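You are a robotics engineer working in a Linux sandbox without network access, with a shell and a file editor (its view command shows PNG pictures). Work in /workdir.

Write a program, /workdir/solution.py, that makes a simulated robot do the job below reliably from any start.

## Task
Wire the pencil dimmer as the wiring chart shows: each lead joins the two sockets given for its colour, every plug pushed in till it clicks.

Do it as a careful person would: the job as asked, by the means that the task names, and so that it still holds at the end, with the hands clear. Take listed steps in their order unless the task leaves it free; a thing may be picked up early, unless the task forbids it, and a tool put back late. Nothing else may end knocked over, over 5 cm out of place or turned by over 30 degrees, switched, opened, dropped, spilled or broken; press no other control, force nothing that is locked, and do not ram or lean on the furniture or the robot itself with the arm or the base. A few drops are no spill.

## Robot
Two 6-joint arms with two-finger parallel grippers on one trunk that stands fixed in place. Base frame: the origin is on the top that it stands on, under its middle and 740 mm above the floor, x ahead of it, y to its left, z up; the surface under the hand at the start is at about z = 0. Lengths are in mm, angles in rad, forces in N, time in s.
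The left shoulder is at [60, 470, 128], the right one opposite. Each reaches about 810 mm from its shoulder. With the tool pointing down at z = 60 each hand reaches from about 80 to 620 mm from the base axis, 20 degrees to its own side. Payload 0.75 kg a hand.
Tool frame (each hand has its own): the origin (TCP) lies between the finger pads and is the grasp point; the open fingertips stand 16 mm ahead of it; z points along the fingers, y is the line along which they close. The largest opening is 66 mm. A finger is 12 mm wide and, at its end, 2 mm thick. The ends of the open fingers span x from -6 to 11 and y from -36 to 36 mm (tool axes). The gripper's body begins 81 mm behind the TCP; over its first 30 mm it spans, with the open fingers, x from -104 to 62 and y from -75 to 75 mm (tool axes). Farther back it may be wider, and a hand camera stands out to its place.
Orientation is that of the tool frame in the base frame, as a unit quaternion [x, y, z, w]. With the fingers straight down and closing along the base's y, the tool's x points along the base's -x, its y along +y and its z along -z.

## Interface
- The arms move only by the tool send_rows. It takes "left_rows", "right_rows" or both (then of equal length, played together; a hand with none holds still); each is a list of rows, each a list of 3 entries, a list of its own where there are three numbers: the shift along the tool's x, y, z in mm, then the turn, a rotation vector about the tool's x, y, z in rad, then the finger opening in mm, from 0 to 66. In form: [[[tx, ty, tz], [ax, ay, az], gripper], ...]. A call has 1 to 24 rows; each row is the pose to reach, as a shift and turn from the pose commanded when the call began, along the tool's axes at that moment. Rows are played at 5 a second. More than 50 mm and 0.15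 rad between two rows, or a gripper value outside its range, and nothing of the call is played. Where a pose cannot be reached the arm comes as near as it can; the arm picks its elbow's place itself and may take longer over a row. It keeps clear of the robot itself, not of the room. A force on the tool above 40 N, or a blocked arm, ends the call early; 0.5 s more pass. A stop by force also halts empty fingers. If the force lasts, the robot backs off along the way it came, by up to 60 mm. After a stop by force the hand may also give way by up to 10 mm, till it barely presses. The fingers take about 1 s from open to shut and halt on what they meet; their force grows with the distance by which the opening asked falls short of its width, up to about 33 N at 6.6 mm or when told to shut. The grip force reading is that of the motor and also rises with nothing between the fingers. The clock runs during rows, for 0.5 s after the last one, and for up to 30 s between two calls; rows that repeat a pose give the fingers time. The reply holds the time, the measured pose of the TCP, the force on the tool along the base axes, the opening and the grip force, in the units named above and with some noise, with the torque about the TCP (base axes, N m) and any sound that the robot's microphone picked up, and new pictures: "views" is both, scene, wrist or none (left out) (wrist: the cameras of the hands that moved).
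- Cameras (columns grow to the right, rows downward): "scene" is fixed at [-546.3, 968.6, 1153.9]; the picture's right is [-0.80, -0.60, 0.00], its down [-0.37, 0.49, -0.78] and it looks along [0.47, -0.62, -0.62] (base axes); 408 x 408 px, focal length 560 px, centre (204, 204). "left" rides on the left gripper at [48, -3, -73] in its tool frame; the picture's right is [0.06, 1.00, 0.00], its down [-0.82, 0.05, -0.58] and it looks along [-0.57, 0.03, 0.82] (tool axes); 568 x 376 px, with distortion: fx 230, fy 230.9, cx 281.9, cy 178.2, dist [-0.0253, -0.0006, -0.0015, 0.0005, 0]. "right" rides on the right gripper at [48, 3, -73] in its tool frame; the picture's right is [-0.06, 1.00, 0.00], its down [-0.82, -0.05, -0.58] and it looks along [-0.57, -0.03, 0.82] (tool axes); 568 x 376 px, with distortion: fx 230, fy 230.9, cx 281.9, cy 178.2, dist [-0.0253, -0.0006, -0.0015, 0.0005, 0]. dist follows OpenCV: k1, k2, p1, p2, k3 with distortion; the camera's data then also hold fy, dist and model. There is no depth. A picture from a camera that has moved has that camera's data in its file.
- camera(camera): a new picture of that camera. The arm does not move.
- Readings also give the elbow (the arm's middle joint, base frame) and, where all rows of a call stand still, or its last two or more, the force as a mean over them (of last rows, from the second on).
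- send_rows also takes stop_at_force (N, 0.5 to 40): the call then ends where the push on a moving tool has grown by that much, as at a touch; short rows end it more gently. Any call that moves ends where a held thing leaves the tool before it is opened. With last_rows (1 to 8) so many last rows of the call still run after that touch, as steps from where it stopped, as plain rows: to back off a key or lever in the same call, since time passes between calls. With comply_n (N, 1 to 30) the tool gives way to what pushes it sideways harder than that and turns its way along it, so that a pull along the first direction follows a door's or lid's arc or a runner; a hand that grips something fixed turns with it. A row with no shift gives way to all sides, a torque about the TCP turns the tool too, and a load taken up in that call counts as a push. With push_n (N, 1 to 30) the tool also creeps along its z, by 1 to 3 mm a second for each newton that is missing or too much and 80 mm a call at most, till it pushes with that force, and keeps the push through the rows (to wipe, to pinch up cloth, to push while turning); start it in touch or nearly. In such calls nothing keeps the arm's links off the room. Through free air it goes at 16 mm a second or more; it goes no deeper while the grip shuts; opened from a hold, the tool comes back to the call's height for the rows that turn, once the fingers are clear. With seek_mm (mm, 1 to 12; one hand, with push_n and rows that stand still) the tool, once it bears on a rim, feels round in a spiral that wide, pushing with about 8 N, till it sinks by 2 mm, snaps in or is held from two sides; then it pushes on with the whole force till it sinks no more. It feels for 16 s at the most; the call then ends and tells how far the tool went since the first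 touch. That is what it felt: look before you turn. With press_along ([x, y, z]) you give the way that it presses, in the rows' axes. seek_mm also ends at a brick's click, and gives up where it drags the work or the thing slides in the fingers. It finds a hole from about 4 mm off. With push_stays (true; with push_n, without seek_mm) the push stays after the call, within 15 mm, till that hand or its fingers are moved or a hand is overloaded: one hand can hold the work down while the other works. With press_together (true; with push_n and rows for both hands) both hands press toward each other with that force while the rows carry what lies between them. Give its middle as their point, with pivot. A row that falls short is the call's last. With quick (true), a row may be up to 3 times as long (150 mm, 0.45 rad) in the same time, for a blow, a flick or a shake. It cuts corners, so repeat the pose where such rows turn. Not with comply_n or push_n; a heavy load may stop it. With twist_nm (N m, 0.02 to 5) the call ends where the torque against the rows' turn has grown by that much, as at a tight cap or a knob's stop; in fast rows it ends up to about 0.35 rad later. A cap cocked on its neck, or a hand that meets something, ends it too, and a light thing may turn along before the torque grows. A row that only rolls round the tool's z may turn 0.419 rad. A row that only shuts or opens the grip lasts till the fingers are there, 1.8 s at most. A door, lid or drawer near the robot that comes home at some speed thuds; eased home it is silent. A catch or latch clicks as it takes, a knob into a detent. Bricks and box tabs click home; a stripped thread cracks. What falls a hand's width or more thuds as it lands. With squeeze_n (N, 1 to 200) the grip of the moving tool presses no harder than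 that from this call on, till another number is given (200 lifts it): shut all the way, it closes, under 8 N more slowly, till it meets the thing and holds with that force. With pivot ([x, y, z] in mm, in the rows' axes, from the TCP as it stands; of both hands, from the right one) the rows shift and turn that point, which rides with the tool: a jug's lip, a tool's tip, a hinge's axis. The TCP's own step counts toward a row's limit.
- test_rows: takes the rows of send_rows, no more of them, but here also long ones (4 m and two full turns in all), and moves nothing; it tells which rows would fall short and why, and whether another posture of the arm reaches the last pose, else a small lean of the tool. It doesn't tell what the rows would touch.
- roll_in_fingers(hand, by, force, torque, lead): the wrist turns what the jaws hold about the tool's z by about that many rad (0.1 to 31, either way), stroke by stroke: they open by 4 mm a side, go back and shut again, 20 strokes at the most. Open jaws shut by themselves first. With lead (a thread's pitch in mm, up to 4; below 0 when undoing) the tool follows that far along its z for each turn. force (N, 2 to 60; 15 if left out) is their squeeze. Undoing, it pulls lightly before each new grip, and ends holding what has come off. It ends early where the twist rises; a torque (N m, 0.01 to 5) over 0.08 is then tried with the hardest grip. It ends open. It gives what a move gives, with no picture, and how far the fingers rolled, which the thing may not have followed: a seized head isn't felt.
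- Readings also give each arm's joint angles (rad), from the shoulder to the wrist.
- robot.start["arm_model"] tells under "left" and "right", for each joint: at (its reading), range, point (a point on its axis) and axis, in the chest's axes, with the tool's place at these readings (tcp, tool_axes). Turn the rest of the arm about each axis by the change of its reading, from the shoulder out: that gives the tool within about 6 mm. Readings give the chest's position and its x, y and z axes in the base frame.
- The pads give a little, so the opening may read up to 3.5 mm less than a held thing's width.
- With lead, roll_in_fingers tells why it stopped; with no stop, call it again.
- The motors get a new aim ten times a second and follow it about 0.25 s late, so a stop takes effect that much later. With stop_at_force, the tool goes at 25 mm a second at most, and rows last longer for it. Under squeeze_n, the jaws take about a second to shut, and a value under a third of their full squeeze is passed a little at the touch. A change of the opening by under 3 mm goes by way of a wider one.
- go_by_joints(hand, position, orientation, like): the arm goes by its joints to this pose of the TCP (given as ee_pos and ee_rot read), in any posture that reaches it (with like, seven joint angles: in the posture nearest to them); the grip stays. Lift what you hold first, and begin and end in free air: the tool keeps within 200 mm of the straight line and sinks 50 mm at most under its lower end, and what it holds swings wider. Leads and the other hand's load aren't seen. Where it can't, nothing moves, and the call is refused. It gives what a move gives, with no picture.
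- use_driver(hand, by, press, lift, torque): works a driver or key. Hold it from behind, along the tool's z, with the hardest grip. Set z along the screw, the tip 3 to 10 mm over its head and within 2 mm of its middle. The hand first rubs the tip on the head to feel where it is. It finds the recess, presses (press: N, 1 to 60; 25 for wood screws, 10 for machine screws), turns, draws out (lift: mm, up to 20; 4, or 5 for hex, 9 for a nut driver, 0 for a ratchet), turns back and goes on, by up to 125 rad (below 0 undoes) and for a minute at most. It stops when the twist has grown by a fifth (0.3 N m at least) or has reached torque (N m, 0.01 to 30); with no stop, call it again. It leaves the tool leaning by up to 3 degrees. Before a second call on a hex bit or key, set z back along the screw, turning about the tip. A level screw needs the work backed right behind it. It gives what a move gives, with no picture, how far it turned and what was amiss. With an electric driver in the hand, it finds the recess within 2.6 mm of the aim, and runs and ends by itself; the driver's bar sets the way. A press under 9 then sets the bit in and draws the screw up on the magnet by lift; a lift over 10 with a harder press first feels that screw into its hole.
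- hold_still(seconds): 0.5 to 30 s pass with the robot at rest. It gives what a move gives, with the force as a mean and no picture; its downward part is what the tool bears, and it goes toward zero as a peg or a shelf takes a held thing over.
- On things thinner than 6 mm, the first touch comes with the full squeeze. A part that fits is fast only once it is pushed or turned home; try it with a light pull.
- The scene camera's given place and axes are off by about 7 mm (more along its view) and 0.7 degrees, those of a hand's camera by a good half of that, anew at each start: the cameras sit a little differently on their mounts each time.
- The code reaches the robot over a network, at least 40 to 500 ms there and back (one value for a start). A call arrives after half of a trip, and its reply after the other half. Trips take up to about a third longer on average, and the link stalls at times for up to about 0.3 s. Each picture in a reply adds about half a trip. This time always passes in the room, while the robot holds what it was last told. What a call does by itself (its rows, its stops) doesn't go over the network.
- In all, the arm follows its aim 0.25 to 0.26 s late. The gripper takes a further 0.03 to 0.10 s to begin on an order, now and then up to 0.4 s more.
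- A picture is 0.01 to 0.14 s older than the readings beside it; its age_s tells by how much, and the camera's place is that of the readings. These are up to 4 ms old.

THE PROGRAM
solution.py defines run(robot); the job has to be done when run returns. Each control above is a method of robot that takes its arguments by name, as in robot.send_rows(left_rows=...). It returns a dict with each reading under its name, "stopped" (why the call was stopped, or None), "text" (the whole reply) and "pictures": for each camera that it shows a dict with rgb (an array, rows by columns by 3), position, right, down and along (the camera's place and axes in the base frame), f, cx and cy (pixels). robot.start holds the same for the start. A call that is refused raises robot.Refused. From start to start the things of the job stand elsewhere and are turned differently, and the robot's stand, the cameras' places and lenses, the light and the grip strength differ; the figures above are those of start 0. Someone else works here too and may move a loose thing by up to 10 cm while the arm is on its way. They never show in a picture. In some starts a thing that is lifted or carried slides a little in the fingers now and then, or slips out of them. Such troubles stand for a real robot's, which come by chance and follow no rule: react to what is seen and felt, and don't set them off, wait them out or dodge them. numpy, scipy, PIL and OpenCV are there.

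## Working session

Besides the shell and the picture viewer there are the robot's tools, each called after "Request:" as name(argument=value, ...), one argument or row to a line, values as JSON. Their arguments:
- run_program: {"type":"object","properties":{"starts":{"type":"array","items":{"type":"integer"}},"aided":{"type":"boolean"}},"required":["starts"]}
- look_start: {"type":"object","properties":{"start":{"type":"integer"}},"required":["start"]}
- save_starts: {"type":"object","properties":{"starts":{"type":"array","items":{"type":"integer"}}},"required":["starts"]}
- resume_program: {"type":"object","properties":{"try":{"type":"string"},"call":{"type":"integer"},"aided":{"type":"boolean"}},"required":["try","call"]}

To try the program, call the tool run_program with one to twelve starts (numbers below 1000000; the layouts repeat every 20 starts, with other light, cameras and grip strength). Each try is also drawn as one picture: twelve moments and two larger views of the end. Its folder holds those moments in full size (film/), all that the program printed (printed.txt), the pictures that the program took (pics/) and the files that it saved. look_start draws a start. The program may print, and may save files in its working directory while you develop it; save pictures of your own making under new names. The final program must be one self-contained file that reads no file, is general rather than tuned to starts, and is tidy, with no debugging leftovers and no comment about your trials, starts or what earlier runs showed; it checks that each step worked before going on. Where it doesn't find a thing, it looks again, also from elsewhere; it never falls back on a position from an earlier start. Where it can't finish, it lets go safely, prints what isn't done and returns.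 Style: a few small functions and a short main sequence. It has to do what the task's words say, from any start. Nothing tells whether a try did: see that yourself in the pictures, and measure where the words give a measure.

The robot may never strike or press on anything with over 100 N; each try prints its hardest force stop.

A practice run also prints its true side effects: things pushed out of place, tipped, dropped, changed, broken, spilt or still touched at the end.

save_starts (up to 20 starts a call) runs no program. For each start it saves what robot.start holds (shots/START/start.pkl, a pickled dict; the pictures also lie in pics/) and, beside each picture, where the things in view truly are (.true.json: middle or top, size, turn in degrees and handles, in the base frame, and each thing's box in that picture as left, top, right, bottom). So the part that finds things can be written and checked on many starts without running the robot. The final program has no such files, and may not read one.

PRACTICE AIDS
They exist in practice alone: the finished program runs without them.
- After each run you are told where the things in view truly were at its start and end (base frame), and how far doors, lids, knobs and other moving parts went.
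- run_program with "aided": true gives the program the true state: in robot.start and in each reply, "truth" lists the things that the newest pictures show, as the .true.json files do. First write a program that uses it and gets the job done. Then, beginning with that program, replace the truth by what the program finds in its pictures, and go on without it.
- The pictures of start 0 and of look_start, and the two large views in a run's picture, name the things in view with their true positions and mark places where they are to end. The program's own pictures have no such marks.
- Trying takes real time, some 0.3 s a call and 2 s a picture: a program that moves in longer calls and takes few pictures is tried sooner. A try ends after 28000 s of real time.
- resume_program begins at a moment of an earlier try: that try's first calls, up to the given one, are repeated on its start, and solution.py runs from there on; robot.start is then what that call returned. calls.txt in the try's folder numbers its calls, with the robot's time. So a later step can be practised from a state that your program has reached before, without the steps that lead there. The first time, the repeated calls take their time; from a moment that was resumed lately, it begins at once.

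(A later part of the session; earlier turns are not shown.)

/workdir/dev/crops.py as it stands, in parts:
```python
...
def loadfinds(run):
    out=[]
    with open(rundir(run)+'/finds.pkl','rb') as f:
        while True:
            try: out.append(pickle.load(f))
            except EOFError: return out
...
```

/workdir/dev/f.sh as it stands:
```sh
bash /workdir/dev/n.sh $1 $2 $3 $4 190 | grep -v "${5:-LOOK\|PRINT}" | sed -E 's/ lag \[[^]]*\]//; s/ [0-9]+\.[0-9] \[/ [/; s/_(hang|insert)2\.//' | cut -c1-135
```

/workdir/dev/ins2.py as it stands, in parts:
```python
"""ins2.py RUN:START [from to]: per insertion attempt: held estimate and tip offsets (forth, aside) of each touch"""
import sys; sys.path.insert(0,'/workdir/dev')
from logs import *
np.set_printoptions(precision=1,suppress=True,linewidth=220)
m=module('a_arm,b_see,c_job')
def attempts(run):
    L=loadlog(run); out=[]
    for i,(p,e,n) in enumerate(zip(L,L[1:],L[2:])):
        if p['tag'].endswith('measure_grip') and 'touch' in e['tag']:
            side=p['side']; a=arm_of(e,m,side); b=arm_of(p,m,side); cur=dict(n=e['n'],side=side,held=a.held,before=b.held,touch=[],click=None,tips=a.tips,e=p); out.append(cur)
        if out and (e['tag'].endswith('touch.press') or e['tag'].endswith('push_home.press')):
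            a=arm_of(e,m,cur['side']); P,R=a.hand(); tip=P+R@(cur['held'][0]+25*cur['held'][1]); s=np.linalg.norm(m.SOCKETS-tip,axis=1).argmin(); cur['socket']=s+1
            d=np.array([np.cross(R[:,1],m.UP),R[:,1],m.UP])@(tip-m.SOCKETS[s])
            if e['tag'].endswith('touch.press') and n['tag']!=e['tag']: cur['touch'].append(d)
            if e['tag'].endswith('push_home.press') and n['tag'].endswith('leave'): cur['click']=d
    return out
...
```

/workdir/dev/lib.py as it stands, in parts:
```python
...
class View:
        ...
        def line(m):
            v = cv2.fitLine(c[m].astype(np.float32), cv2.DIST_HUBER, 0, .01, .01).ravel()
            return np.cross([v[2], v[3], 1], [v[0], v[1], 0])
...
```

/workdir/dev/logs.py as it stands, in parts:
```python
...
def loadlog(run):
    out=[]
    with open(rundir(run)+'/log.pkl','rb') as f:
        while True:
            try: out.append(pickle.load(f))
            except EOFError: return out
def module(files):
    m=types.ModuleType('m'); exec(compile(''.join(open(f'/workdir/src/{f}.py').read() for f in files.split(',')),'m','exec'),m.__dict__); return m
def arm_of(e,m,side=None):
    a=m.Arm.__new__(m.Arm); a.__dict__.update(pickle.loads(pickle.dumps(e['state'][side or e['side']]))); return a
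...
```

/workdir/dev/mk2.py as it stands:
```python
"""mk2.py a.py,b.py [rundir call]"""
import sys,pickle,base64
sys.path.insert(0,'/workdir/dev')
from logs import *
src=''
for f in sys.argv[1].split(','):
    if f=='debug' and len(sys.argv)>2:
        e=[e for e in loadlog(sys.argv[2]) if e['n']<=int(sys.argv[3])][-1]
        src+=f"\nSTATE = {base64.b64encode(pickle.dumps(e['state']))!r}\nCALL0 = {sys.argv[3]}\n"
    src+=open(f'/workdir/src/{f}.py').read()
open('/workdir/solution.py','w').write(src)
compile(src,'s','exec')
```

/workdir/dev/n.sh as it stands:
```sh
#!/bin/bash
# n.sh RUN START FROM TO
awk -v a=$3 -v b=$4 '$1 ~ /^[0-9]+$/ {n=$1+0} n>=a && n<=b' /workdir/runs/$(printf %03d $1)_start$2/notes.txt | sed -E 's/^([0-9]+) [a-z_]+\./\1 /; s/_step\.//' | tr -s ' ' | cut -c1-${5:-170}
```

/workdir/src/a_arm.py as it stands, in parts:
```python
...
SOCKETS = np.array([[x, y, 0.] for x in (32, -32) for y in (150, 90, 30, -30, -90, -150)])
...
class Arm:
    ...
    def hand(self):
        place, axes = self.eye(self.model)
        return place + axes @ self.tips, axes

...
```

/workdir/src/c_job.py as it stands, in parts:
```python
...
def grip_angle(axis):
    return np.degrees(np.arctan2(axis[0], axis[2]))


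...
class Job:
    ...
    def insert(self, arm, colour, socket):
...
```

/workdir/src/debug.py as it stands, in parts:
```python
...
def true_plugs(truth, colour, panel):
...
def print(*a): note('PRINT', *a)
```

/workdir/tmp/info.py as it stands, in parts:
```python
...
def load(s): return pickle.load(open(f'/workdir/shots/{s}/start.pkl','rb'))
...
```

View /workdir/tmp/v.png

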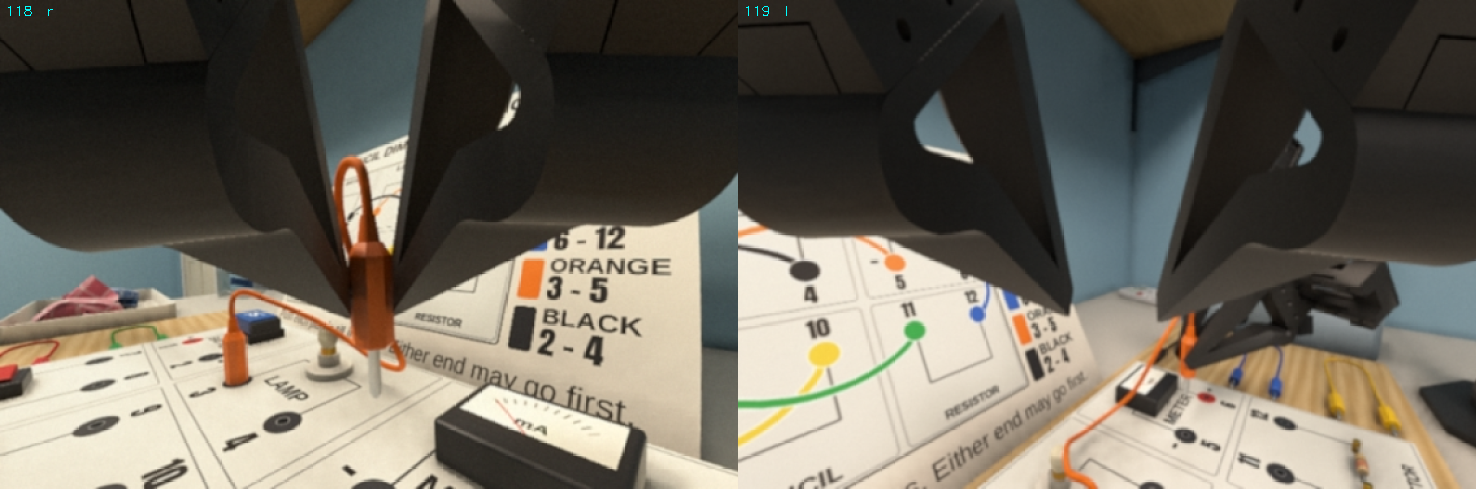

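```bash
cd /workdir && cat > tmp/st.py <<'E'
import sys; sys.path.insert(0,'/workdir/dev')
from logs import *
m=module('a_arm,b_see,c_job')
rows=[]
for d in sorted(glob.glob('/workdir/runs/01[6789]_*')):
    run=d.split('/')[-1].replace('_start',':')
    if run in('018:52',): continue
    L=loadlog(run)
    for i in range(1,len(L)-14):
        if L[i-1]['tag'].endswith('measure_grip') and 'touch' in L[i]['tag']:
            side=L[i-1]['side']; a=arm_of(L[i],m,side); held=a.held; prior=L[i-1]['state'][side]['held']; seq=[]
            for e in L[i:i+25]:
                b=arm_of(e,m,side); P,R=b.hand(); tip=P+R@(held[0]+25*held[1]); s=np.linalg.norm(m.SOCKETS-tip,axis=1).argmin()
                dd=np.array([np.cross(R[:,1],m.UP),R[:,1]*b.sign,m.UP])@(tip-m.SOCKETS[s])
                if seq and seq[-1][0]=='touch.press' and not e['tag'].endswith('touch.press'): ok='push_home' in e['tag']; break
                seq.append(('.'.join(e['tag'].split('.')[-2:]),dd,b.width))
            k=[t for t,_,_ in seq].index('touch.press')
            depth=lambda h:h[0]@np.array([h[1][2],0,-h[1][0]])
            rows.append(dict(run=run,n=L[i]['n'],side=side,s=s,ok=ok,pre=seq[k-2][1],con=seq[k-1][1],end=seq[-1][1],w0=seq[0][2],w1=seq[-1][2],depth=depth(held),pdepth=depth(prior),along=held[0]@held[1],ang=m.grip_angle(held[1])))
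pickle.dump(rows,open('/workdir/tmp/st.pkl','wb'))
E
python3 tmp/st.py; cat > tmp/st2.py <<'E'
import pickle,numpy as np,cv2
R=[r for r in pickle.load(open('/workdir/tmp/st.pkl','rb')) if not (r['run']=='019:118' and r['n']>260)]
print(len(R),sum(not r['ok'] for r in R))
def plot(fx,fy,xr,yr,name):
    im=np.full((400,480,3),255,np.uint8); P=lambda x,y:(int((x-xr[0])/(xr[1]-xr[0])*480),int(400-(y-yr[0])/(yr[1]-yr[0])*400))
    for x in range(xr[0],xr[1]): cv2.line(im,P(x,yr[0]),P(x,yr[1]),(220,)*3 if x else (120,)*3); cv2.putText(im,str(x),(P(x,0)[0],395),0,.4,0)
    for y in range(yr[0],yr[1]): cv2.line(im,P(xr[0],y),P(xr[1],y),(220,)*3 if y else (120,)*3); cv2.putText(im,str(y),(2,P(0,y)[1]),0,.4,0)
    for r in sorted(R,key=lambda r:not r['ok']): cv2.circle(im,P(fx(r),fy(r)),2 if r['ok'] else 4,((200,100,0) if r['side']=='left' else (0,170,0)) if r['ok'] else (0,0,255),-1)
    cv2.putText(im,name,(30,15),0,.5,0); return im
j=lambda:np.random.uniform(-.04,.04)
cv2.imwrite('/workdir/tmp/v.png',np.vstack([np.hstack([plot(lambda r:r[k][0],lambda r:r[k][1],(-4,4),(-3,3),k+' forth/aside') for k in('pre','con','end')]),
 np.hstack([plot(lambda r:r['pdepth'],lambda r:r['depth'],(-3,9),(-3,11),'prior depth/depth'),plot(lambda r:r['depth'],lambda r:r['w0']+j(),(-3,11),(10,13),'depth/w0'),plot(lambda r:r['depth'],lambda r:r['end'][0],(-3,11),(-5,3),'depth/end forth')])]))
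E
python3 tmp/st2.py
```

```text
442 31
```

View /workdir/tmp/v.png

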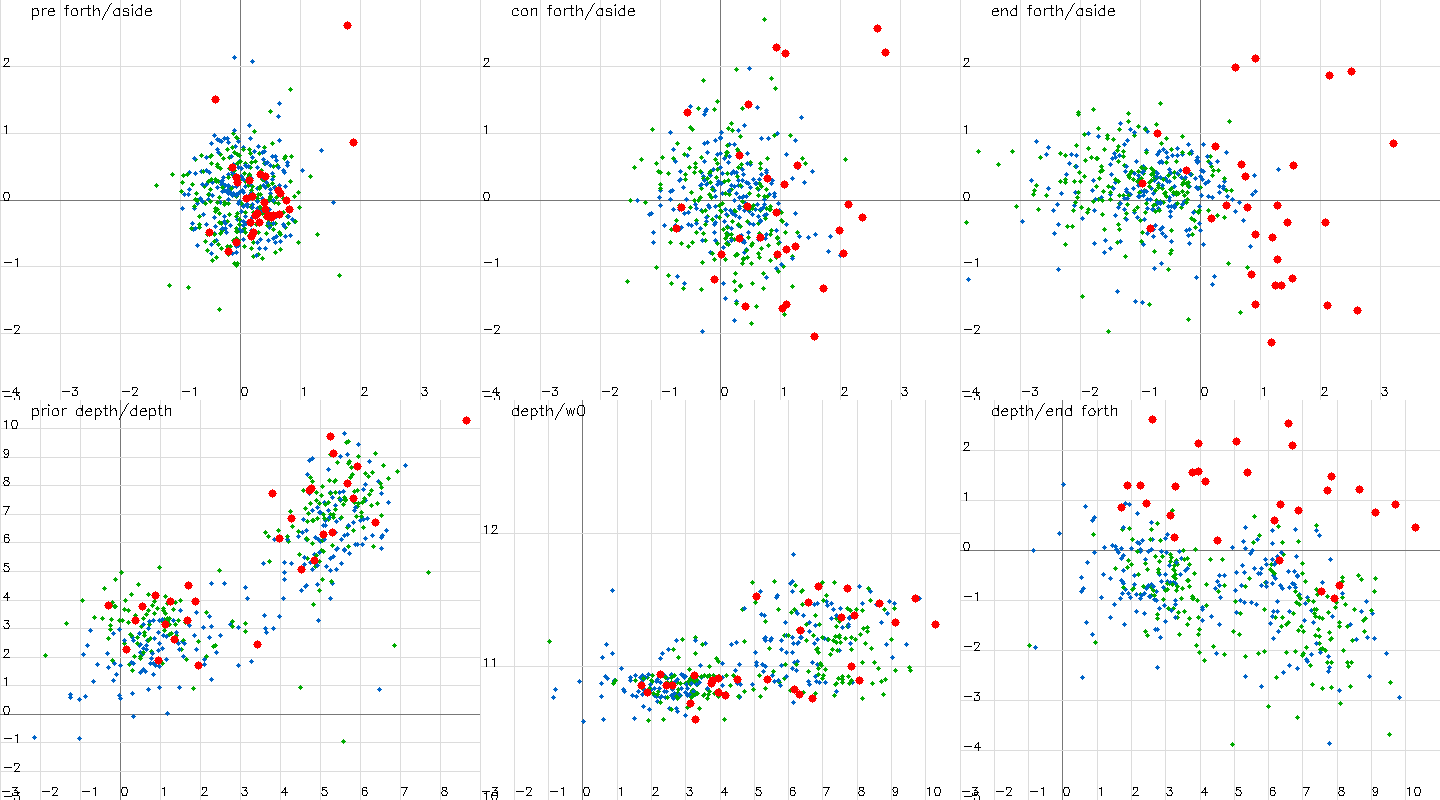

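```bash
cd /workdir && sed -i "s/w0=seq\[0\]\[2\],/zs=[t[1][2] for t in seq[k-1:]],gf=L[i]['r'][side+'_gripper_force'],w0=seq[0][2],/" tmp/st.py && python3 tmp/st.py && python3 - <<'E'
import pickle,numpy as np,collections
np.set_printoptions(precision=1,suppress=True,linewidth=200)
R=[r for r in pickle.load(open('/workdir/tmp/st.pkl','rb')) if not (r['run']=='019:118' and r['n']>260)]
print(collections.Counter(len(r['zs'])-1 for r in R if r['ok']))
print('slow ok',*[np.array(r['zs']) for r in R if r['ok'] and r['zs'][1]>r['zs'][0]-1])
print('miss',*[np.array(r['zs']) for r in R if not r['ok']])
g=collections.defaultdict(list)
for r in R: g[r['run']].append(r['gf'])
print({k:round(np.mean(v)) for k,v in g.items()})
E
bash dev/f.sh 19 118 409 452 "PRINT|LOOK"
```

```text
Counter({2: 319, 1: 77, 3: 15})
slow ok [-0.2 -0.6 -2.3 -9.9] [-0.3 -1.2 -6.3] [ 0.2 -0.3 -8.1] [-0.7 -1.4 -2.3 -5.4] [-0.9 -1.4 -5.9] [-1.  -1.4 -5.3] [ 0.2 -0.7 -4.6] [-0.2  0.5 -7.5] [-0.7 -1.4 -4.1 -8.2] [ 0.3 -0.1 -4.7] [-0.9 -1.9 -6.8] [ 0.5  0.3  0.4 -6.7] [-0.2 -1.  -9.1] [ 0.2 -0.1 -0.5 -5.4] [ 0.1  0.  -2.4 -4.8] [-0.6 -1.5 -4.9] [ 0.4  0.3  0.2 -3.7] [ -1.   -1.1 -10.7] [-0.4 -1.3 -5. ] [-1.4 -2.2 -7.2] [-0.8 -1.1 -5.3] [ -0.6  -1.3 -10. ] [ 1.9  1.6 -2.4] [ 0.3 -0.5 -5.3] [-1.2 -2.1 -5.8] [-1.1 -1.  -1.1 -5.3] [ 1.   0.9 -2.9 -6.2] [-0.1 -0.6 -8.7]
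miss [ 1.6 -0.9 -1.1 -1.1] [ 0.3 -0.  -0.1 -0.1] [-0.  -0.1 -0.2 -0.3] [1.  0.8 0.8 0.8] [ 0.4 -0.1 -0.2 -0.2] [0.6 0.4 0.3 0.3] [-0.7 -0.7 -1.  -1.3] [0.9 0.8 0.7 0.7] [ 0.5 -0.4 -0.6 -0.5] [-0.7 -0.9 -1.  -1. ] [1.1 1.1 0.8 0.9] [-1.1 -1.1 -1.2 -4.2] [ 0.1  0.1 -0.2 -0.2] [ 0.6  0.1 -0.  -0.1] [-0.8 -1.2 -1.2 -1.3] [1.8 1.4 1.3 1.1] [3.2 3.1 3.1 3.1] [2.3 2.1 1.9 1.4] [1.9 1.9 1.6 1.6] [2.3 2.1 2.  2.2] [-0.1 -0.3 -0.3 -0.3] [-1.  -1.3 -1.3 -1.4] [-0.6 -0.8 -0.9 -1. ] [ 0.1 -0.1 -0.  -0. ] [0.6 0.6 0.5 0.4] [ 0.1 -0.4 -0.5 -0.5] [0.3 0.2 0.2 0.2] [1.5 1.2 1.2 1.2] [0.7 0.7 0.6 0.6] [ 0.6  0.5  0.1 -0. ] [-0.3 -0.5 -0.7 -0.7]
{'016:1': 28, '016:10': 33, '016:11': 32, '016:12': 33, '016:14': 33, '016:15': 33, '016:16': 30, '016:19': 33, '016:3': 33, '016:4': 33, '016:8': 33, '016:9': 25, '017:20': 32, '017:22': 27, '017:25': 23, '017:26': 33, '017:27': 27, '017:33': 33, '017:37': 33, '017:38': 33, '018:40': 33, '018:45': 33, '018:46': 31, '018:51': 33, '018:55': 31, '019:100': 33, '019:101': 28, '019:102': 33, '019:105': 29, '019:106': 23, '019:107': 21, '019:111': 29, '019:113': 33, '019:116': 33, '019:117': 20, '019:118': 33, '019:119': 33}
409 recover LOOK R moved [ 0.8 0.3 -0.1]
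STEP green [1, 2, 3, 4, 8] [None, (49, array([-7.1, -0.2, -2.3]))]
410 go_near.go R [-131.5 -81.6 88.5] F [ 2 13 0] w 10.9
411 go_near.go R [-133.7 -78.4 52.2] F [-1 2 4] w 10.9
412 release.grip R [-133.4 -77.3 52.8] F [0 0 1] w 27.7
413 go_near.go R [-161.5 -108.8 91.1] F [ 3 12 0] w 27.7
STEP green [1, 2, 3, 4, 8] [None, None]
414 go_near.go R [-162. -110.3 133.4] F [ 1 3 -9] w 27.7
415 grip_seated.park R [ -81.4 -203.9 168.7] F [-6 -6 -8] w 65.9
416 grip_seated.go L [-59.5 37.6 136.7] F [-2 18 -2] w 27.7
417 unplug.grip_seated LOOK L moved [ 0.4 -1.1 0.2]
418 grip_seated.go L [-59. 32.7 62.3] F [-2 -2 5] w 27.7
419 unplug.grip_seated LOOK L moved [ 0.6 0.4 -0.7]
420 grip_seated.nudge L [-46.5 32.4 29.7] F [-1 1 4] w 27.7
421 grip_seated.nudge L [-35.3 29.7 21.1] F [-3 17 2] w 27.7
422 grip_seated.nudge L [-29.6 30.7 13.6] F [-1 -1 4] w 27.7
423 grip_seated.nudge L [-28.7 29.2 11.9] F [-3 16 3] w 27.7
424 shut_on.grip L [-27.9 29.2 12.4] F [-4 18 2] w 10.9
425 go_near.go R [ -3.1 -121.5 131.2] F [-9 -4 -3] w 0.0
426 unplug.hold_panel LOOK R moved [ 0.8 0.1 -0.1]
427 hold_panel.nudge R [ -0.6 -118.6 51.1] F [1 2 6] w 0.0
428 hold_panel.nudge R [ -0.2 -119.1 14.1] F [1 2 7] w 0.0
429 hold_panel.nudge R [ -0.4 -119.1 3.2] F [2 1 7] w 0.0
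430 hold_panel.press R [ -0.4 -119.1 2.7] F [ 3 -1 31] w 0.0
431 pull_out.press L [-27.8 29.5 12.8] F [ 1 11 -9] w 10.9
432 pull_out.press L [-27.9 29.7 14.7] F [ 1 9 -11] w 10.9
433 pull_out.press L [-27.8 29.5 15.3] F [ 0 7 -14] w 10.9
434 pull_out.press L [-27.7 29.4 15.7] F [ 2 -13 -13] w 10.9
435 pull_out.press L [-27.6 29.3 19.7] F [ -2 4 -14] w 10.9
436 pull_out.press L [-24.3 21.8 48.2] F [ 2 -10 -6] w 10.9 heard: pop
437 go_near.go L [-24. 21. 117.4] F [ 1 -3 -7] w 10.9
STEP green [1, 2, 3, 4] [(50, array([ 5.2, 0. , -1. ])), None]
438 go_near.go R [ -2.2 -119.7 128.2] F [ 1 0 -8] w 0.0
439 hang.park R [ -75.9 -200.4 167.5] F [9 7 5] w 65.9
440 go_near.go L [-23.7 21.5 134.1] F [-1 13 -5] w 10.9
441 go_near.go L [-31.6 3.2 200.9] F [ 1 -4 0] w 10.9 stopped in row 10 (left hand): the force on the tool passed its limit at 40 N (th
SETBACK stopped in row 10 (left hand): the force on the tool passed its limit at 40 N (the readings are from after the stop); the comma
PRINT green lead: stopped in row 10 (left hand): the force on the tool passed its limit at 40 N (the readings are from after the stop);
442 recover LOOK L moved [-0.3 0.3 -0.1]
443 release.grip R [ -76.8 -201.8 167.2] F [-3 -2 -3] w 65.9
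444 go_near.go R [ -82.4 -204.6 215.3] F [ 1 2 -8] w 65.9
445 recover.park R [ -76.5 -201.9 169.3] F [5 2 7] w 65.9
STEP green [1, 2, 3, 4] [(50, array([ 5.2, 0. , -1. ])), None]
446 hang.park R [ -76.5 -202. 168.3] F [4 2 7] w 65.9
447 go_near.go L [-26.9 -8.7 261.7] F [ 10 -30 -3] w 10.9
448 go_near.go L [-30. -7.6 241.6] F [-2 7 -6] w 10.9 stopped in row 2 (left hand): the force on the tool passed its limit at 40 N (the
SETBACK stopped in row 2 (left hand): the force on the tool passed its limit at 40 N (the readings are from after the stop); the comman
PRINT green lead: stopped in row 2 (left hand): the force on the tool passed its limit at 40 N (the readings are from after the stop); 
449 recover LOOK L moved [2.6 0.8 6.8]
450 release.grip R [ -76.7 -202.1 167.9] F [-1 -2 -2] w 65.9
451 go_near.go R [ -81.8 -206.1 216.7] F [ 0 2 -8] w 65.9
452 recover.park R [ -76.1 -202.1 171.9] F [3 2 6] w 65.9
STEP green [1, 2, 3, 4] [(50, array([ 5.2, 0. , -1. ])), None]
```

```bash
cd /workdir && python3 dev/logs.py 019:118 3 0.85 409 417 426 442 449 454-460 479 483 564
```

```text
10
```

View /workdir/tmp/v.png

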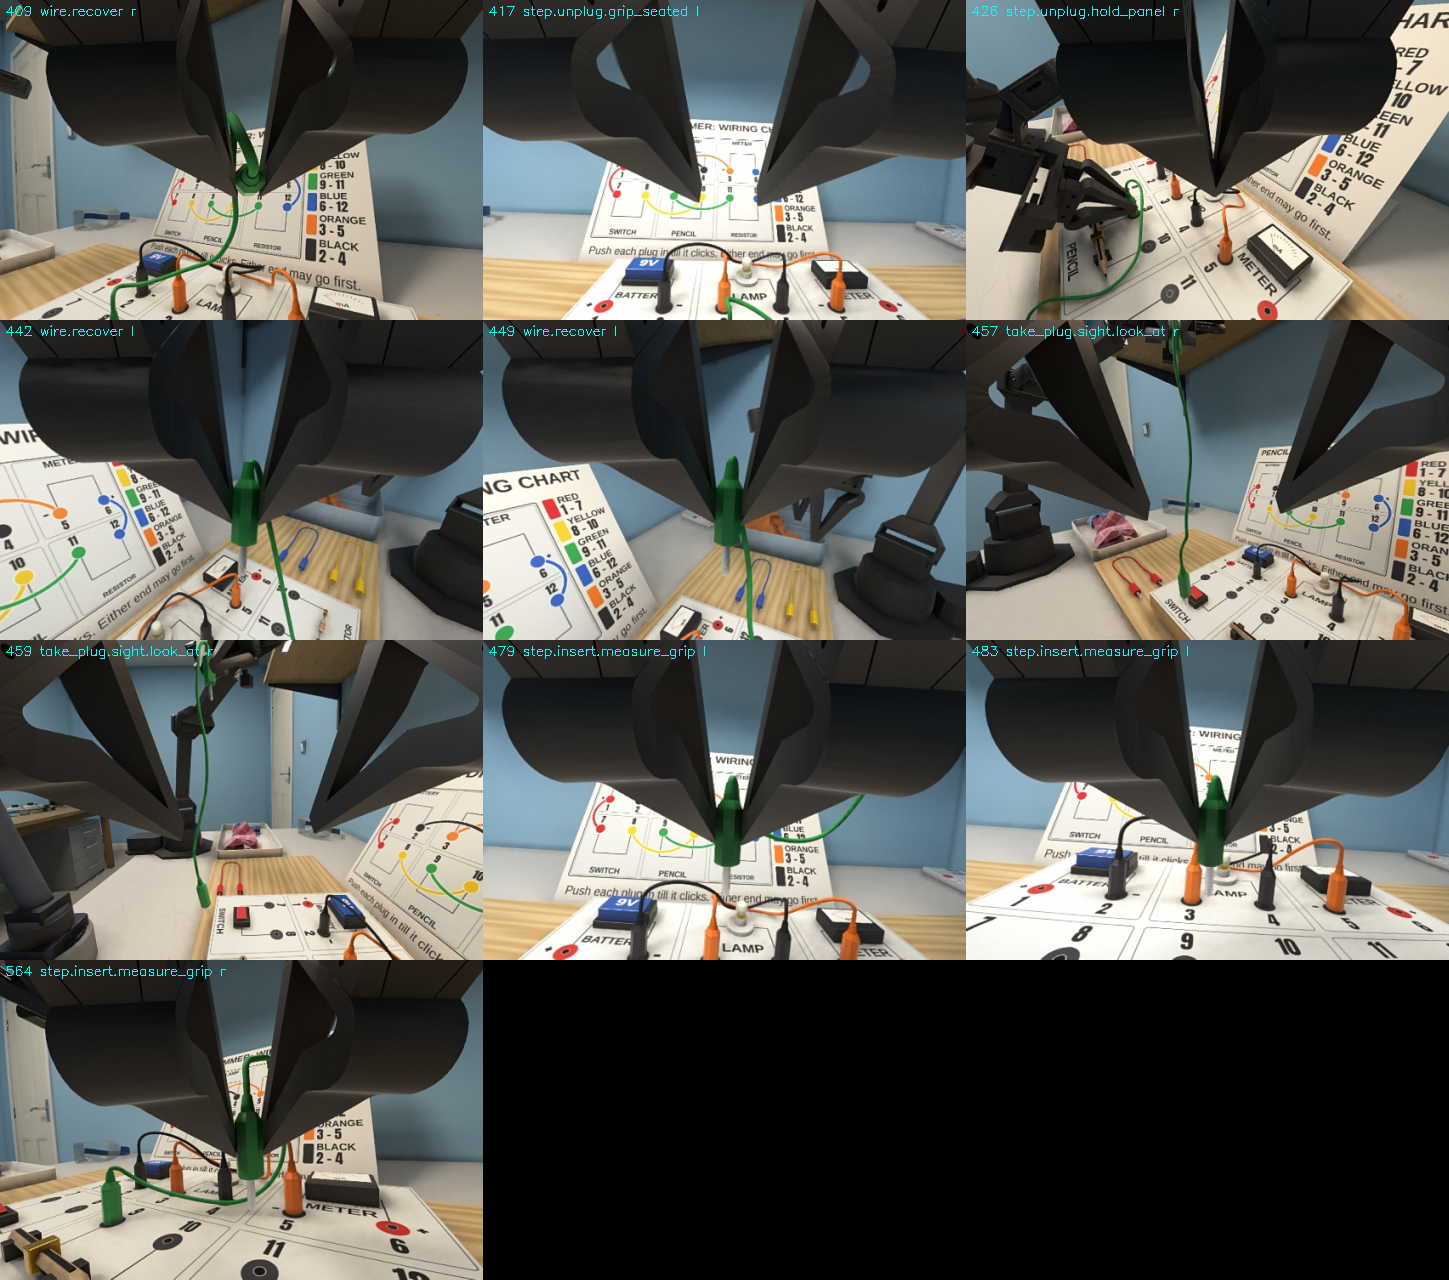

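View /workdir/runs/019_start118/film.png

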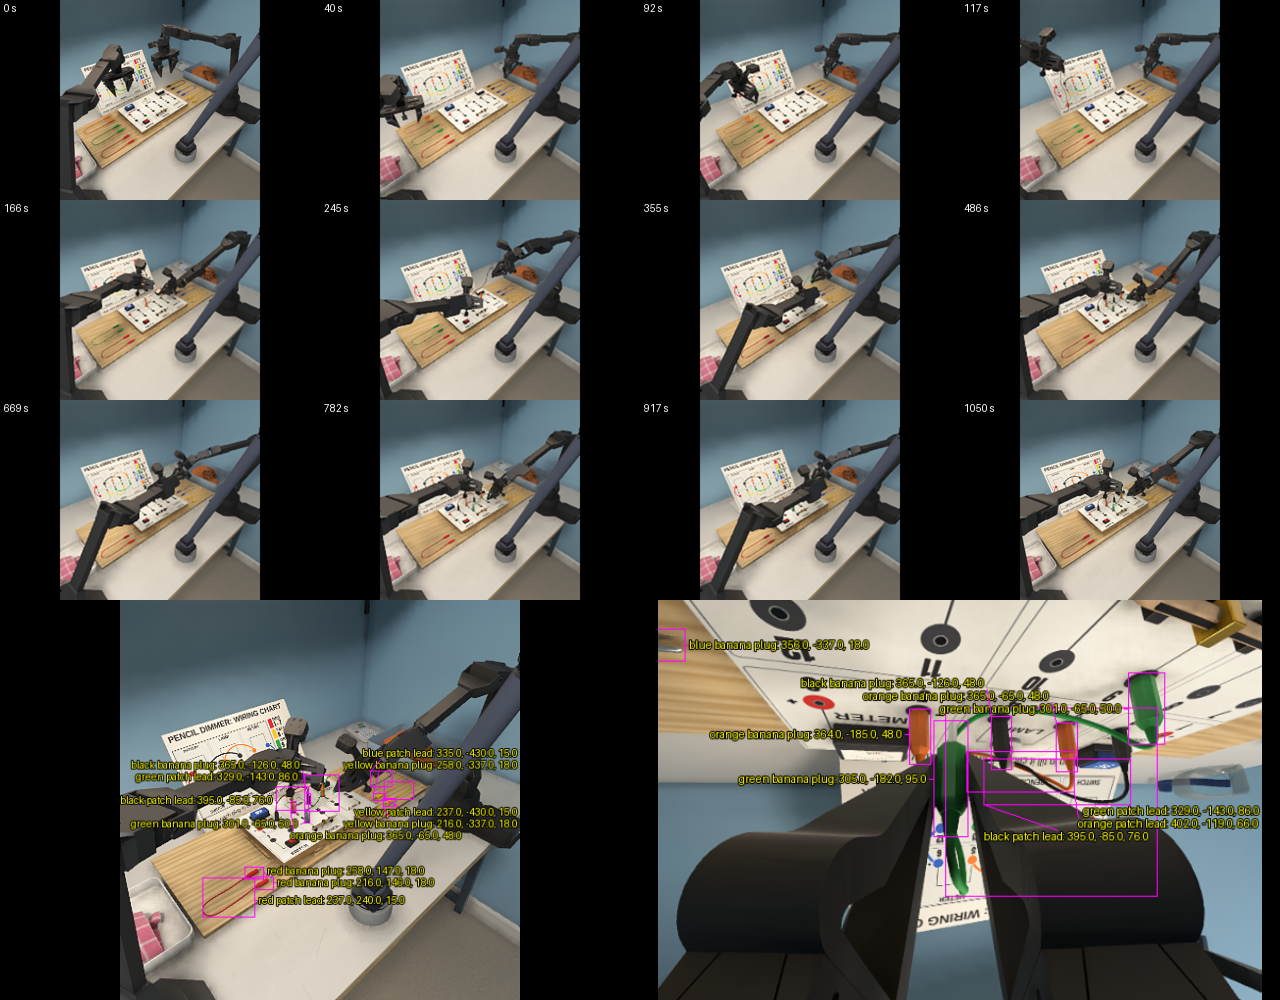

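```bash
cd /workdir && python3 dev/mk2.py a_arm,b_see,c_job,x3,debug 019:118 253
```

```text
(no output)
```

Request:
resume_program(
  try="019_start118",
  call=253,
  aided=true,
)

```text
start 118: the program ran to its end; ended at 378 s after 2 calls; force stops 0; side effects: green patch b is still touched; picture: runs/021_start118/film.png
truly, at the start (base frame, mm): red patch lead middle [237.0, 240.0, 15.0]; red banana plug middle [216.0, 146.0, 18.0], turned 178.0 degrees; red banana plug middle [258.0, 146.0, 18.0], turned 178.0 degrees; yellow patch lead middle [237.0, -430.0, 15.0]; yellow banana plug middle [216.0, -336.0, 18.0], turned 178.0 degrees; yellow banana plug middle [258.0, -336.0, 18.0], turned 178.0 degrees; green patch lead middle [335.0, 240.0, 15.0]; green banana plug middle [314.0, 146.0, 18.0], turned 178.0 degrees; green banana plug middle [356.0, 146.0, 18.0], turned 178.0 degrees; blue patch lead middle [335.0, -430.0, 15.0]; blue banana plug middle [314.0, -336.0, 18.0], turned 178.0 degrees; blue banana plug middle [356.0, -336.0, 18.0], turned 178.0 degrees; orange patch lead middle [433.0, 240.0, 15.0]; orange banana plug middle [412.0, 146.0, 18.0], turned 178.0 degrees; orange banana plug middle [454.0, 146.0, 18.0], turned 178.0 degrees; black patch lead middle [433.0, -430.0, 15.0]
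truly, at the end (base frame, mm): red patch lead middle [237.0, 240.0, 15.0]; red banana plug middle [216.0, 146.0, 18.0], turned 175.0 degrees; red banana plug middle [258.0, 146.0, 18.0], turned 175.0 degrees; yellow patch lead middle [237.0, -430.0, 15.0]; yellow banana plug middle [216.0, -337.0, 18.0], turned 180.0 degrees; yellow banana plug middle [258.0, -337.0, 18.0], turned 180.0 degrees; green patch lead middle [330.0, -126.0, 84.0]; green banana plug middle [303.0, -65.0, 46.0], turned -180.0 degrees; green banana plug middle [304.0, -184.0, 94.0], turned -5.0 degrees; blue banana plug middle [314.0, -337.0, 18.0], turned 180.0 degrees; blue banana plug middle [356.0, -337.0, 18.0], turned 180.0 degrees; orange patch lead middle [404.0, -119.0, 65.0]; orange banana plug middle [367.0, -65.0, 46.0], turned 150.0 degrees; orange banana plug middle [367.0, -185.0, 46.0], turned -12.0 degrees; black patch lead middle [396.0, -84.0, 76.0]; black banana plug middle [367.0, -125.0, 46.0], turned 30.0 degrees
```

```bash
cd /workdir; cat runs/021_start118/notes.txt | cut -c1-250; cat dev/es.py dev/mkset.py
```

```text
254  LOOK R moved [-0.1 -0.2 -0.2]
right hand [-24.9 -85.5  61.5] held (array([ 6.2, -0. , -2. ]), array([ 0.8, -0. ,  0.6]))
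   {'name': 'green banana plug', 'centre': [304.0, -184.0, 94.0], 'size': [12.0, 12.0, 51.0], 'yaw': -5.0, 'tilt': 1, 'foot_top_z': [69.0, 120.0]}
   [[303.0, -65.0, 76.0], [304.0, -184.0, 121.0]] [[345.0, -153.0, 61.0], [328.0, -67.0, 75.0]]
255  LOOK L moved [0.2 1.  0.8]
left hand [-41.7  39.3 137.6] held None
   {'name': 'green banana plug', 'centre': [304.0, -184.0, 94.0], 'size': [12.0, 12.0, 51.0], 'yaw': -5.0, 'tilt': 1, 'foot_top_z': [69.0, 120.0]}
   [[303.0, -65.0, 76.0], [304.0, -184.0, 121.0]] [[345.0, -153.0, 61.0], [328.0, -67.0, 75.0]]
cpu 0.25382697
"""es.py colours kinds variant..  : evaluate finds"""
import sys; sys.path.insert(0,'/workdir/dev')
from crops import *
from multiprocessing import Pool
cols,kinds=sys.argv[1].split(','),sys.argv[2].split(',')
def one(a):
    fn,code=a
    m=module('a_arm,b_see,c_job'); cv2.setNumThreads(1); exec(code,m.__dict__)
    r,L,F=pickle.load(open(fn,'rb')); out=[]
    B={s:m.white_balance([view_of(e,m) for e in L.values() if e['side']==s and 'calibrate' in e['tag']]) for s in('left','right')}
    for f in F:
        if f['colour'] not in cols or f['kind'] not in kinds: continue
        f['T']=f['T'] or [f['out']]
        V=[view_of(L[n],m) for n in f['views']]
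        for v in V:
            v.balance=B[L[v.n]['side']]
            if f['kind']=='measure_grip': v.place,v.axes=V[-1].place,V[-1].axes
        p,ax,s=m.find_plug(V,f['colour'],*f['args'][:4]); t=min(f['T'],key=lambda t:np.linalg.norm(t[0]-p))
        ph=m.find_plug(V,f['colour'],*f['args'][:4],[t[0] for t in f['T']])[2] if f['kind'] in('sight1',) else 0
        out.append((f['colour'],f['kind'],r,s,np.linalg.norm(t[0]-p),ph))
    return out
if __name__=='__main__':
    for code in sys.argv[3:]:
        with Pool(2) as p: X=sum(p.map(one,[(f,code) for f in sorted(glob.glob('tmp/set/*'))],1),[])
        print('#',code[:70].replace('\n',' '))
        for c in cols:
            for k in kinds:
                Y=sorted([x for x in X if x[:2]==(c,k)],key=lambda x:x[3])
                if not Y: continue
                e=np.array([y[4] for y in Y])
                print(f"{c:6} {k:12} n{len(Y)} med {Y[len(Y)//2][3]:.2f} low",*[f'{y[3]:.2f}({y[2]})' for y in Y[:3]],f'err {np.median(e):.1f} {np.sort(e)[-3:].round(1)}','ph %.2f'%max(y[5] for y in Y),flush=True)
"""cache: per run calibration views + a sample of finds with truth"""
import sys; sys.path.insert(0,'/workdir/dev')
from crops import *
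import os
m=module('a_arm,b_see,c_job,debug')
os.makedirs('tmp/set',exist_ok=True)
for d in sorted(glob.glob('runs/01[6-9]_*')+glob.glob('runs/02*')):
    r=d[6:8]+':'+d.split('start')[1]; fn='tmp/set/'+r.replace(':','_')+'.pkl'
    if os.path.exists(fn) or not os.path.exists(d+'/finds.pkl'): continue
    L={e['n']:e for e in loadlog(r) if 'side' in e}; F=[]; cnt={}
    for f in loadfinds(r):
        if not f['panel']: continue
        tag=f['tag'].split('.')[-1]
        if tag=='pick_up' and len(f['views'])==1: tag='confirm'
        k=(tag,f['colour']); cnt[k]=cnt.get(k,0)+1
        if cnt[k]>(2 if tag=='sight' else 1) or tag in('secure','take','take_plug'): continue
        T=[]
        for n in f['views'][::-1]:
            for t in m.true_plugs(L[n]['r'].get('truth') or [],f['colour'],f['panel']):
                if all(np.linalg.norm(t[0]-u[0])>25 for u in T): T.append(t)
        F.append(dict(f,kind=tag+(str(cnt[k]) if tag=='sight' else ''),T=T))
    keep={n for f in F for n in f['views']}|{n for n,e in L.items() if 'calibrate' in e['tag']}
    for n in keep: L[n]['r']={'pictures':L[n]['r']['pictures']}
    pickle.dump((r,{n:L[n] for n in keep},F),open(fn,'wb'))
```

```bash
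cd /workdir && cat > tmp/st3.py <<'E'
import sys; sys.path.insert(0,'/workdir/dev')
from crops import *
m=module('a_arm,b_see,c_job,debug')
R=pickle.load(open('/workdir/tmp/st.pkl','rb')); out=[]
for run in sorted({r['run'] for r in R if r['run']<'019'}):
    L={e['n']:e for e in loadlog(run)}; F={f['views'][-1]:f for f in loadfinds(run) if f['tag'].endswith('measure_grip')}
    for r in R:
        if r['run']!=run or (run=='018:45' and r['n']>370) or (run=='018:51' and r['n']>330): continue
        f=F[r['n']-1]; e=L[r['n']-1]; T=m.true_plugs(e['r']['truth'],f['colour'],f['panel'])
        if not T: continue
        p,ax,s=f['out']; ce,ta,tl=min(T,key=lambda t:np.linalg.norm(t[0]-p))
        if np.linalg.norm(ce-p)>15: continue
        a=arm_of(e,m); P,A=a.hand(); held=L[r['n']]['state'][r['side']]['held']; B=np.array([np.cross(A[:,1],m.UP),A[:,1]*a.sign,m.UP])
        tip=lambda h:P+A@(h[0]+25*h[1])
        out.append(dict(r,colour=f['colour'],score=s,mid=B@(p-ce),tipe=B@(tip(held)-ce-25*ta),ptip=B@(tip(a.held)-ce-25*ta),pmid=B@(P+A@a.held[0]-ce),tilt=tl))
pickle.dump(out,open('/workdir/tmp/st3.pkl','wb'))
E
python3 tmp/st3.py; cat > tmp/st4.py <<'E'
import pickle,numpy as np
np.set_printoptions(precision=2,suppress=True,linewidth=200)
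R=pickle.load(open('/workdir/tmp/st3.pkl','rb'))
base={}
for r in R: base.setdefault((r['run'],r['side']),[]).append(r['w0'])
for r in R: r['dw']=r['w0']-np.percentile(base[r['run'],r['side']],15)
def rep(name,S):
    print(f'{name:12} n{len(S)}',*[f"{k} {np.mean([r[k][0] for r in S]):.2f}±{np.std([r[k][0] for r in S]):.2f}" for k in('mid','tipe','pmid','ptip')],'aside %.2f±%.2f'%(np.mean([r['tipe'][1] for r in S]),np.std([r['tipe'][1] for r in S])),'end %.2f'%np.mean([r['end'][0] for r in S if r['ok']]))
rep('all',R); rep('shallow',[r for r in R if r['pdepth']<3.3]); rep('deep flat',[r for r in R if r['pdepth']>3.3 and r['dw']<.25]); rep('deep corner',[r for r in R if r['pdepth']>3.3 and r['dw']>.25])
for s in('left','right'): rep(s,[r for r in R if r['side']==s])
for c in('red','orange','yellow','green','blue','black'): rep(c,[r for r in R if r['colour']==c])
S=[r for r in R if abs(r['tipe'][0]-r['ptip'][0])<5]
X=np.array([[1,r['tipe'][0]-r['ptip'][0],r['dw'],r['tipe'][0]-r['mid'][0]] for r in S]); y=np.array([r['tipe'][0] for r in S])
for cols in([0],[0,1],[0,2],[0,1,2],[0,1,2,3]):
    w=np.linalg.lstsq(X[:,cols],y,rcond=None)[0]; e=y-X[:,cols]@w; print(cols,w,e.std().round(2),np.sort(abs(e))[-5:],len(S))
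print([(r['run'],r['n'],r['tipe'][0].round(1),r['ptip'][0].round(1)) for r in R if abs(r['tipe'][0]-r['ptip'][0])>=5])
E
python3 tmp/st4.py | sed 's/np.float64//g'
```

```text
all          n258 mid -0.79±0.68 tipe -0.31±0.91 pmid 0.71±1.38 ptip 1.13±1.40 aside -0.07±0.61 end -0.87
shallow      n120 mid -0.74±0.74 tipe -0.52±0.87 pmid 0.82±1.09 ptip 1.14±1.15 aside -0.23±0.53 end -0.51
deep flat    n60 mid -0.81±0.58 tipe -0.06±0.90 pmid 0.40±1.66 ptip 0.97±1.56 aside 0.09±0.68 end -1.07
deep corner  n78 mid -0.85±0.65 tipe -0.18±0.90 pmid 0.79±1.51 ptip 1.24±1.60 aside 0.03±0.61 end -1.29
left         n130 mid -0.79±0.73 tipe -0.14±0.89 pmid 0.38±1.39 ptip 0.84±1.34 aside 0.14±0.51 end -0.68
right        n128 mid -0.79±0.64 tipe -0.48±0.90 pmid 1.05±1.29 ptip 1.42±1.40 aside -0.29±0.64 end -1.09
red          n42 mid -1.01±0.67 tipe -0.19±0.70 pmid 0.80±0.95 ptip 1.29±0.95 aside 0.34±0.38 end -1.11
orange       n51 mid -0.81±0.67 tipe -0.24±0.97 pmid -0.04±2.09 ptip 0.41±1.98 aside -0.04±0.56 end -1.09
yellow       n48 mid -0.71±0.47 tipe -0.20±0.82 pmid 0.60±0.98 ptip 1.04±1.07 aside -0.02±0.68 end -0.50
green        n51 mid -0.60±0.80 tipe -0.27±0.95 pmid 0.89±0.81 ptip 1.18±0.93 aside -0.06±0.55 end -0.79
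blue         n47 mid -0.68±0.66 tipe -0.55±0.98 pmid 1.07±1.35 ptip 1.42±1.39 aside -0.53±0.57 end -0.71
black        n19 mid -1.22±0.59 tipe -0.58±0.91 pmid 1.45±1.01 ptip 2.09±1.25 aside -0.12±0.50 end -1.22
[0] [-0.3] 0.87 [2.16 2.18 2.22 2.33 2.57] 254
[0, 1] [0.15 0.3 ] 0.77 [1.91 2.08 2.08 2.1  2.61] 254
[0, 2] [-0.37  0.41] 0.86 [2.09 2.11 2.15 2.4  2.62] 254
[0, 1, 2] [0.08 0.3  0.41] 0.76 [1.87 1.92 2.01 2.13 2.67] 254
[0, 1, 2, 3] [-0.34  0.22 -0.12  0.78] 0.61 [1.73 1.77 1.96 2.11 2.14] 254
[('016:12', 434, (-1.4), (3.9)), ('017:25', 541, (-4.2), (1.8)), ('017:33', 113, (2.1), (-6.6)), ('018:46', 166, (0.0), (-7.0))]
```

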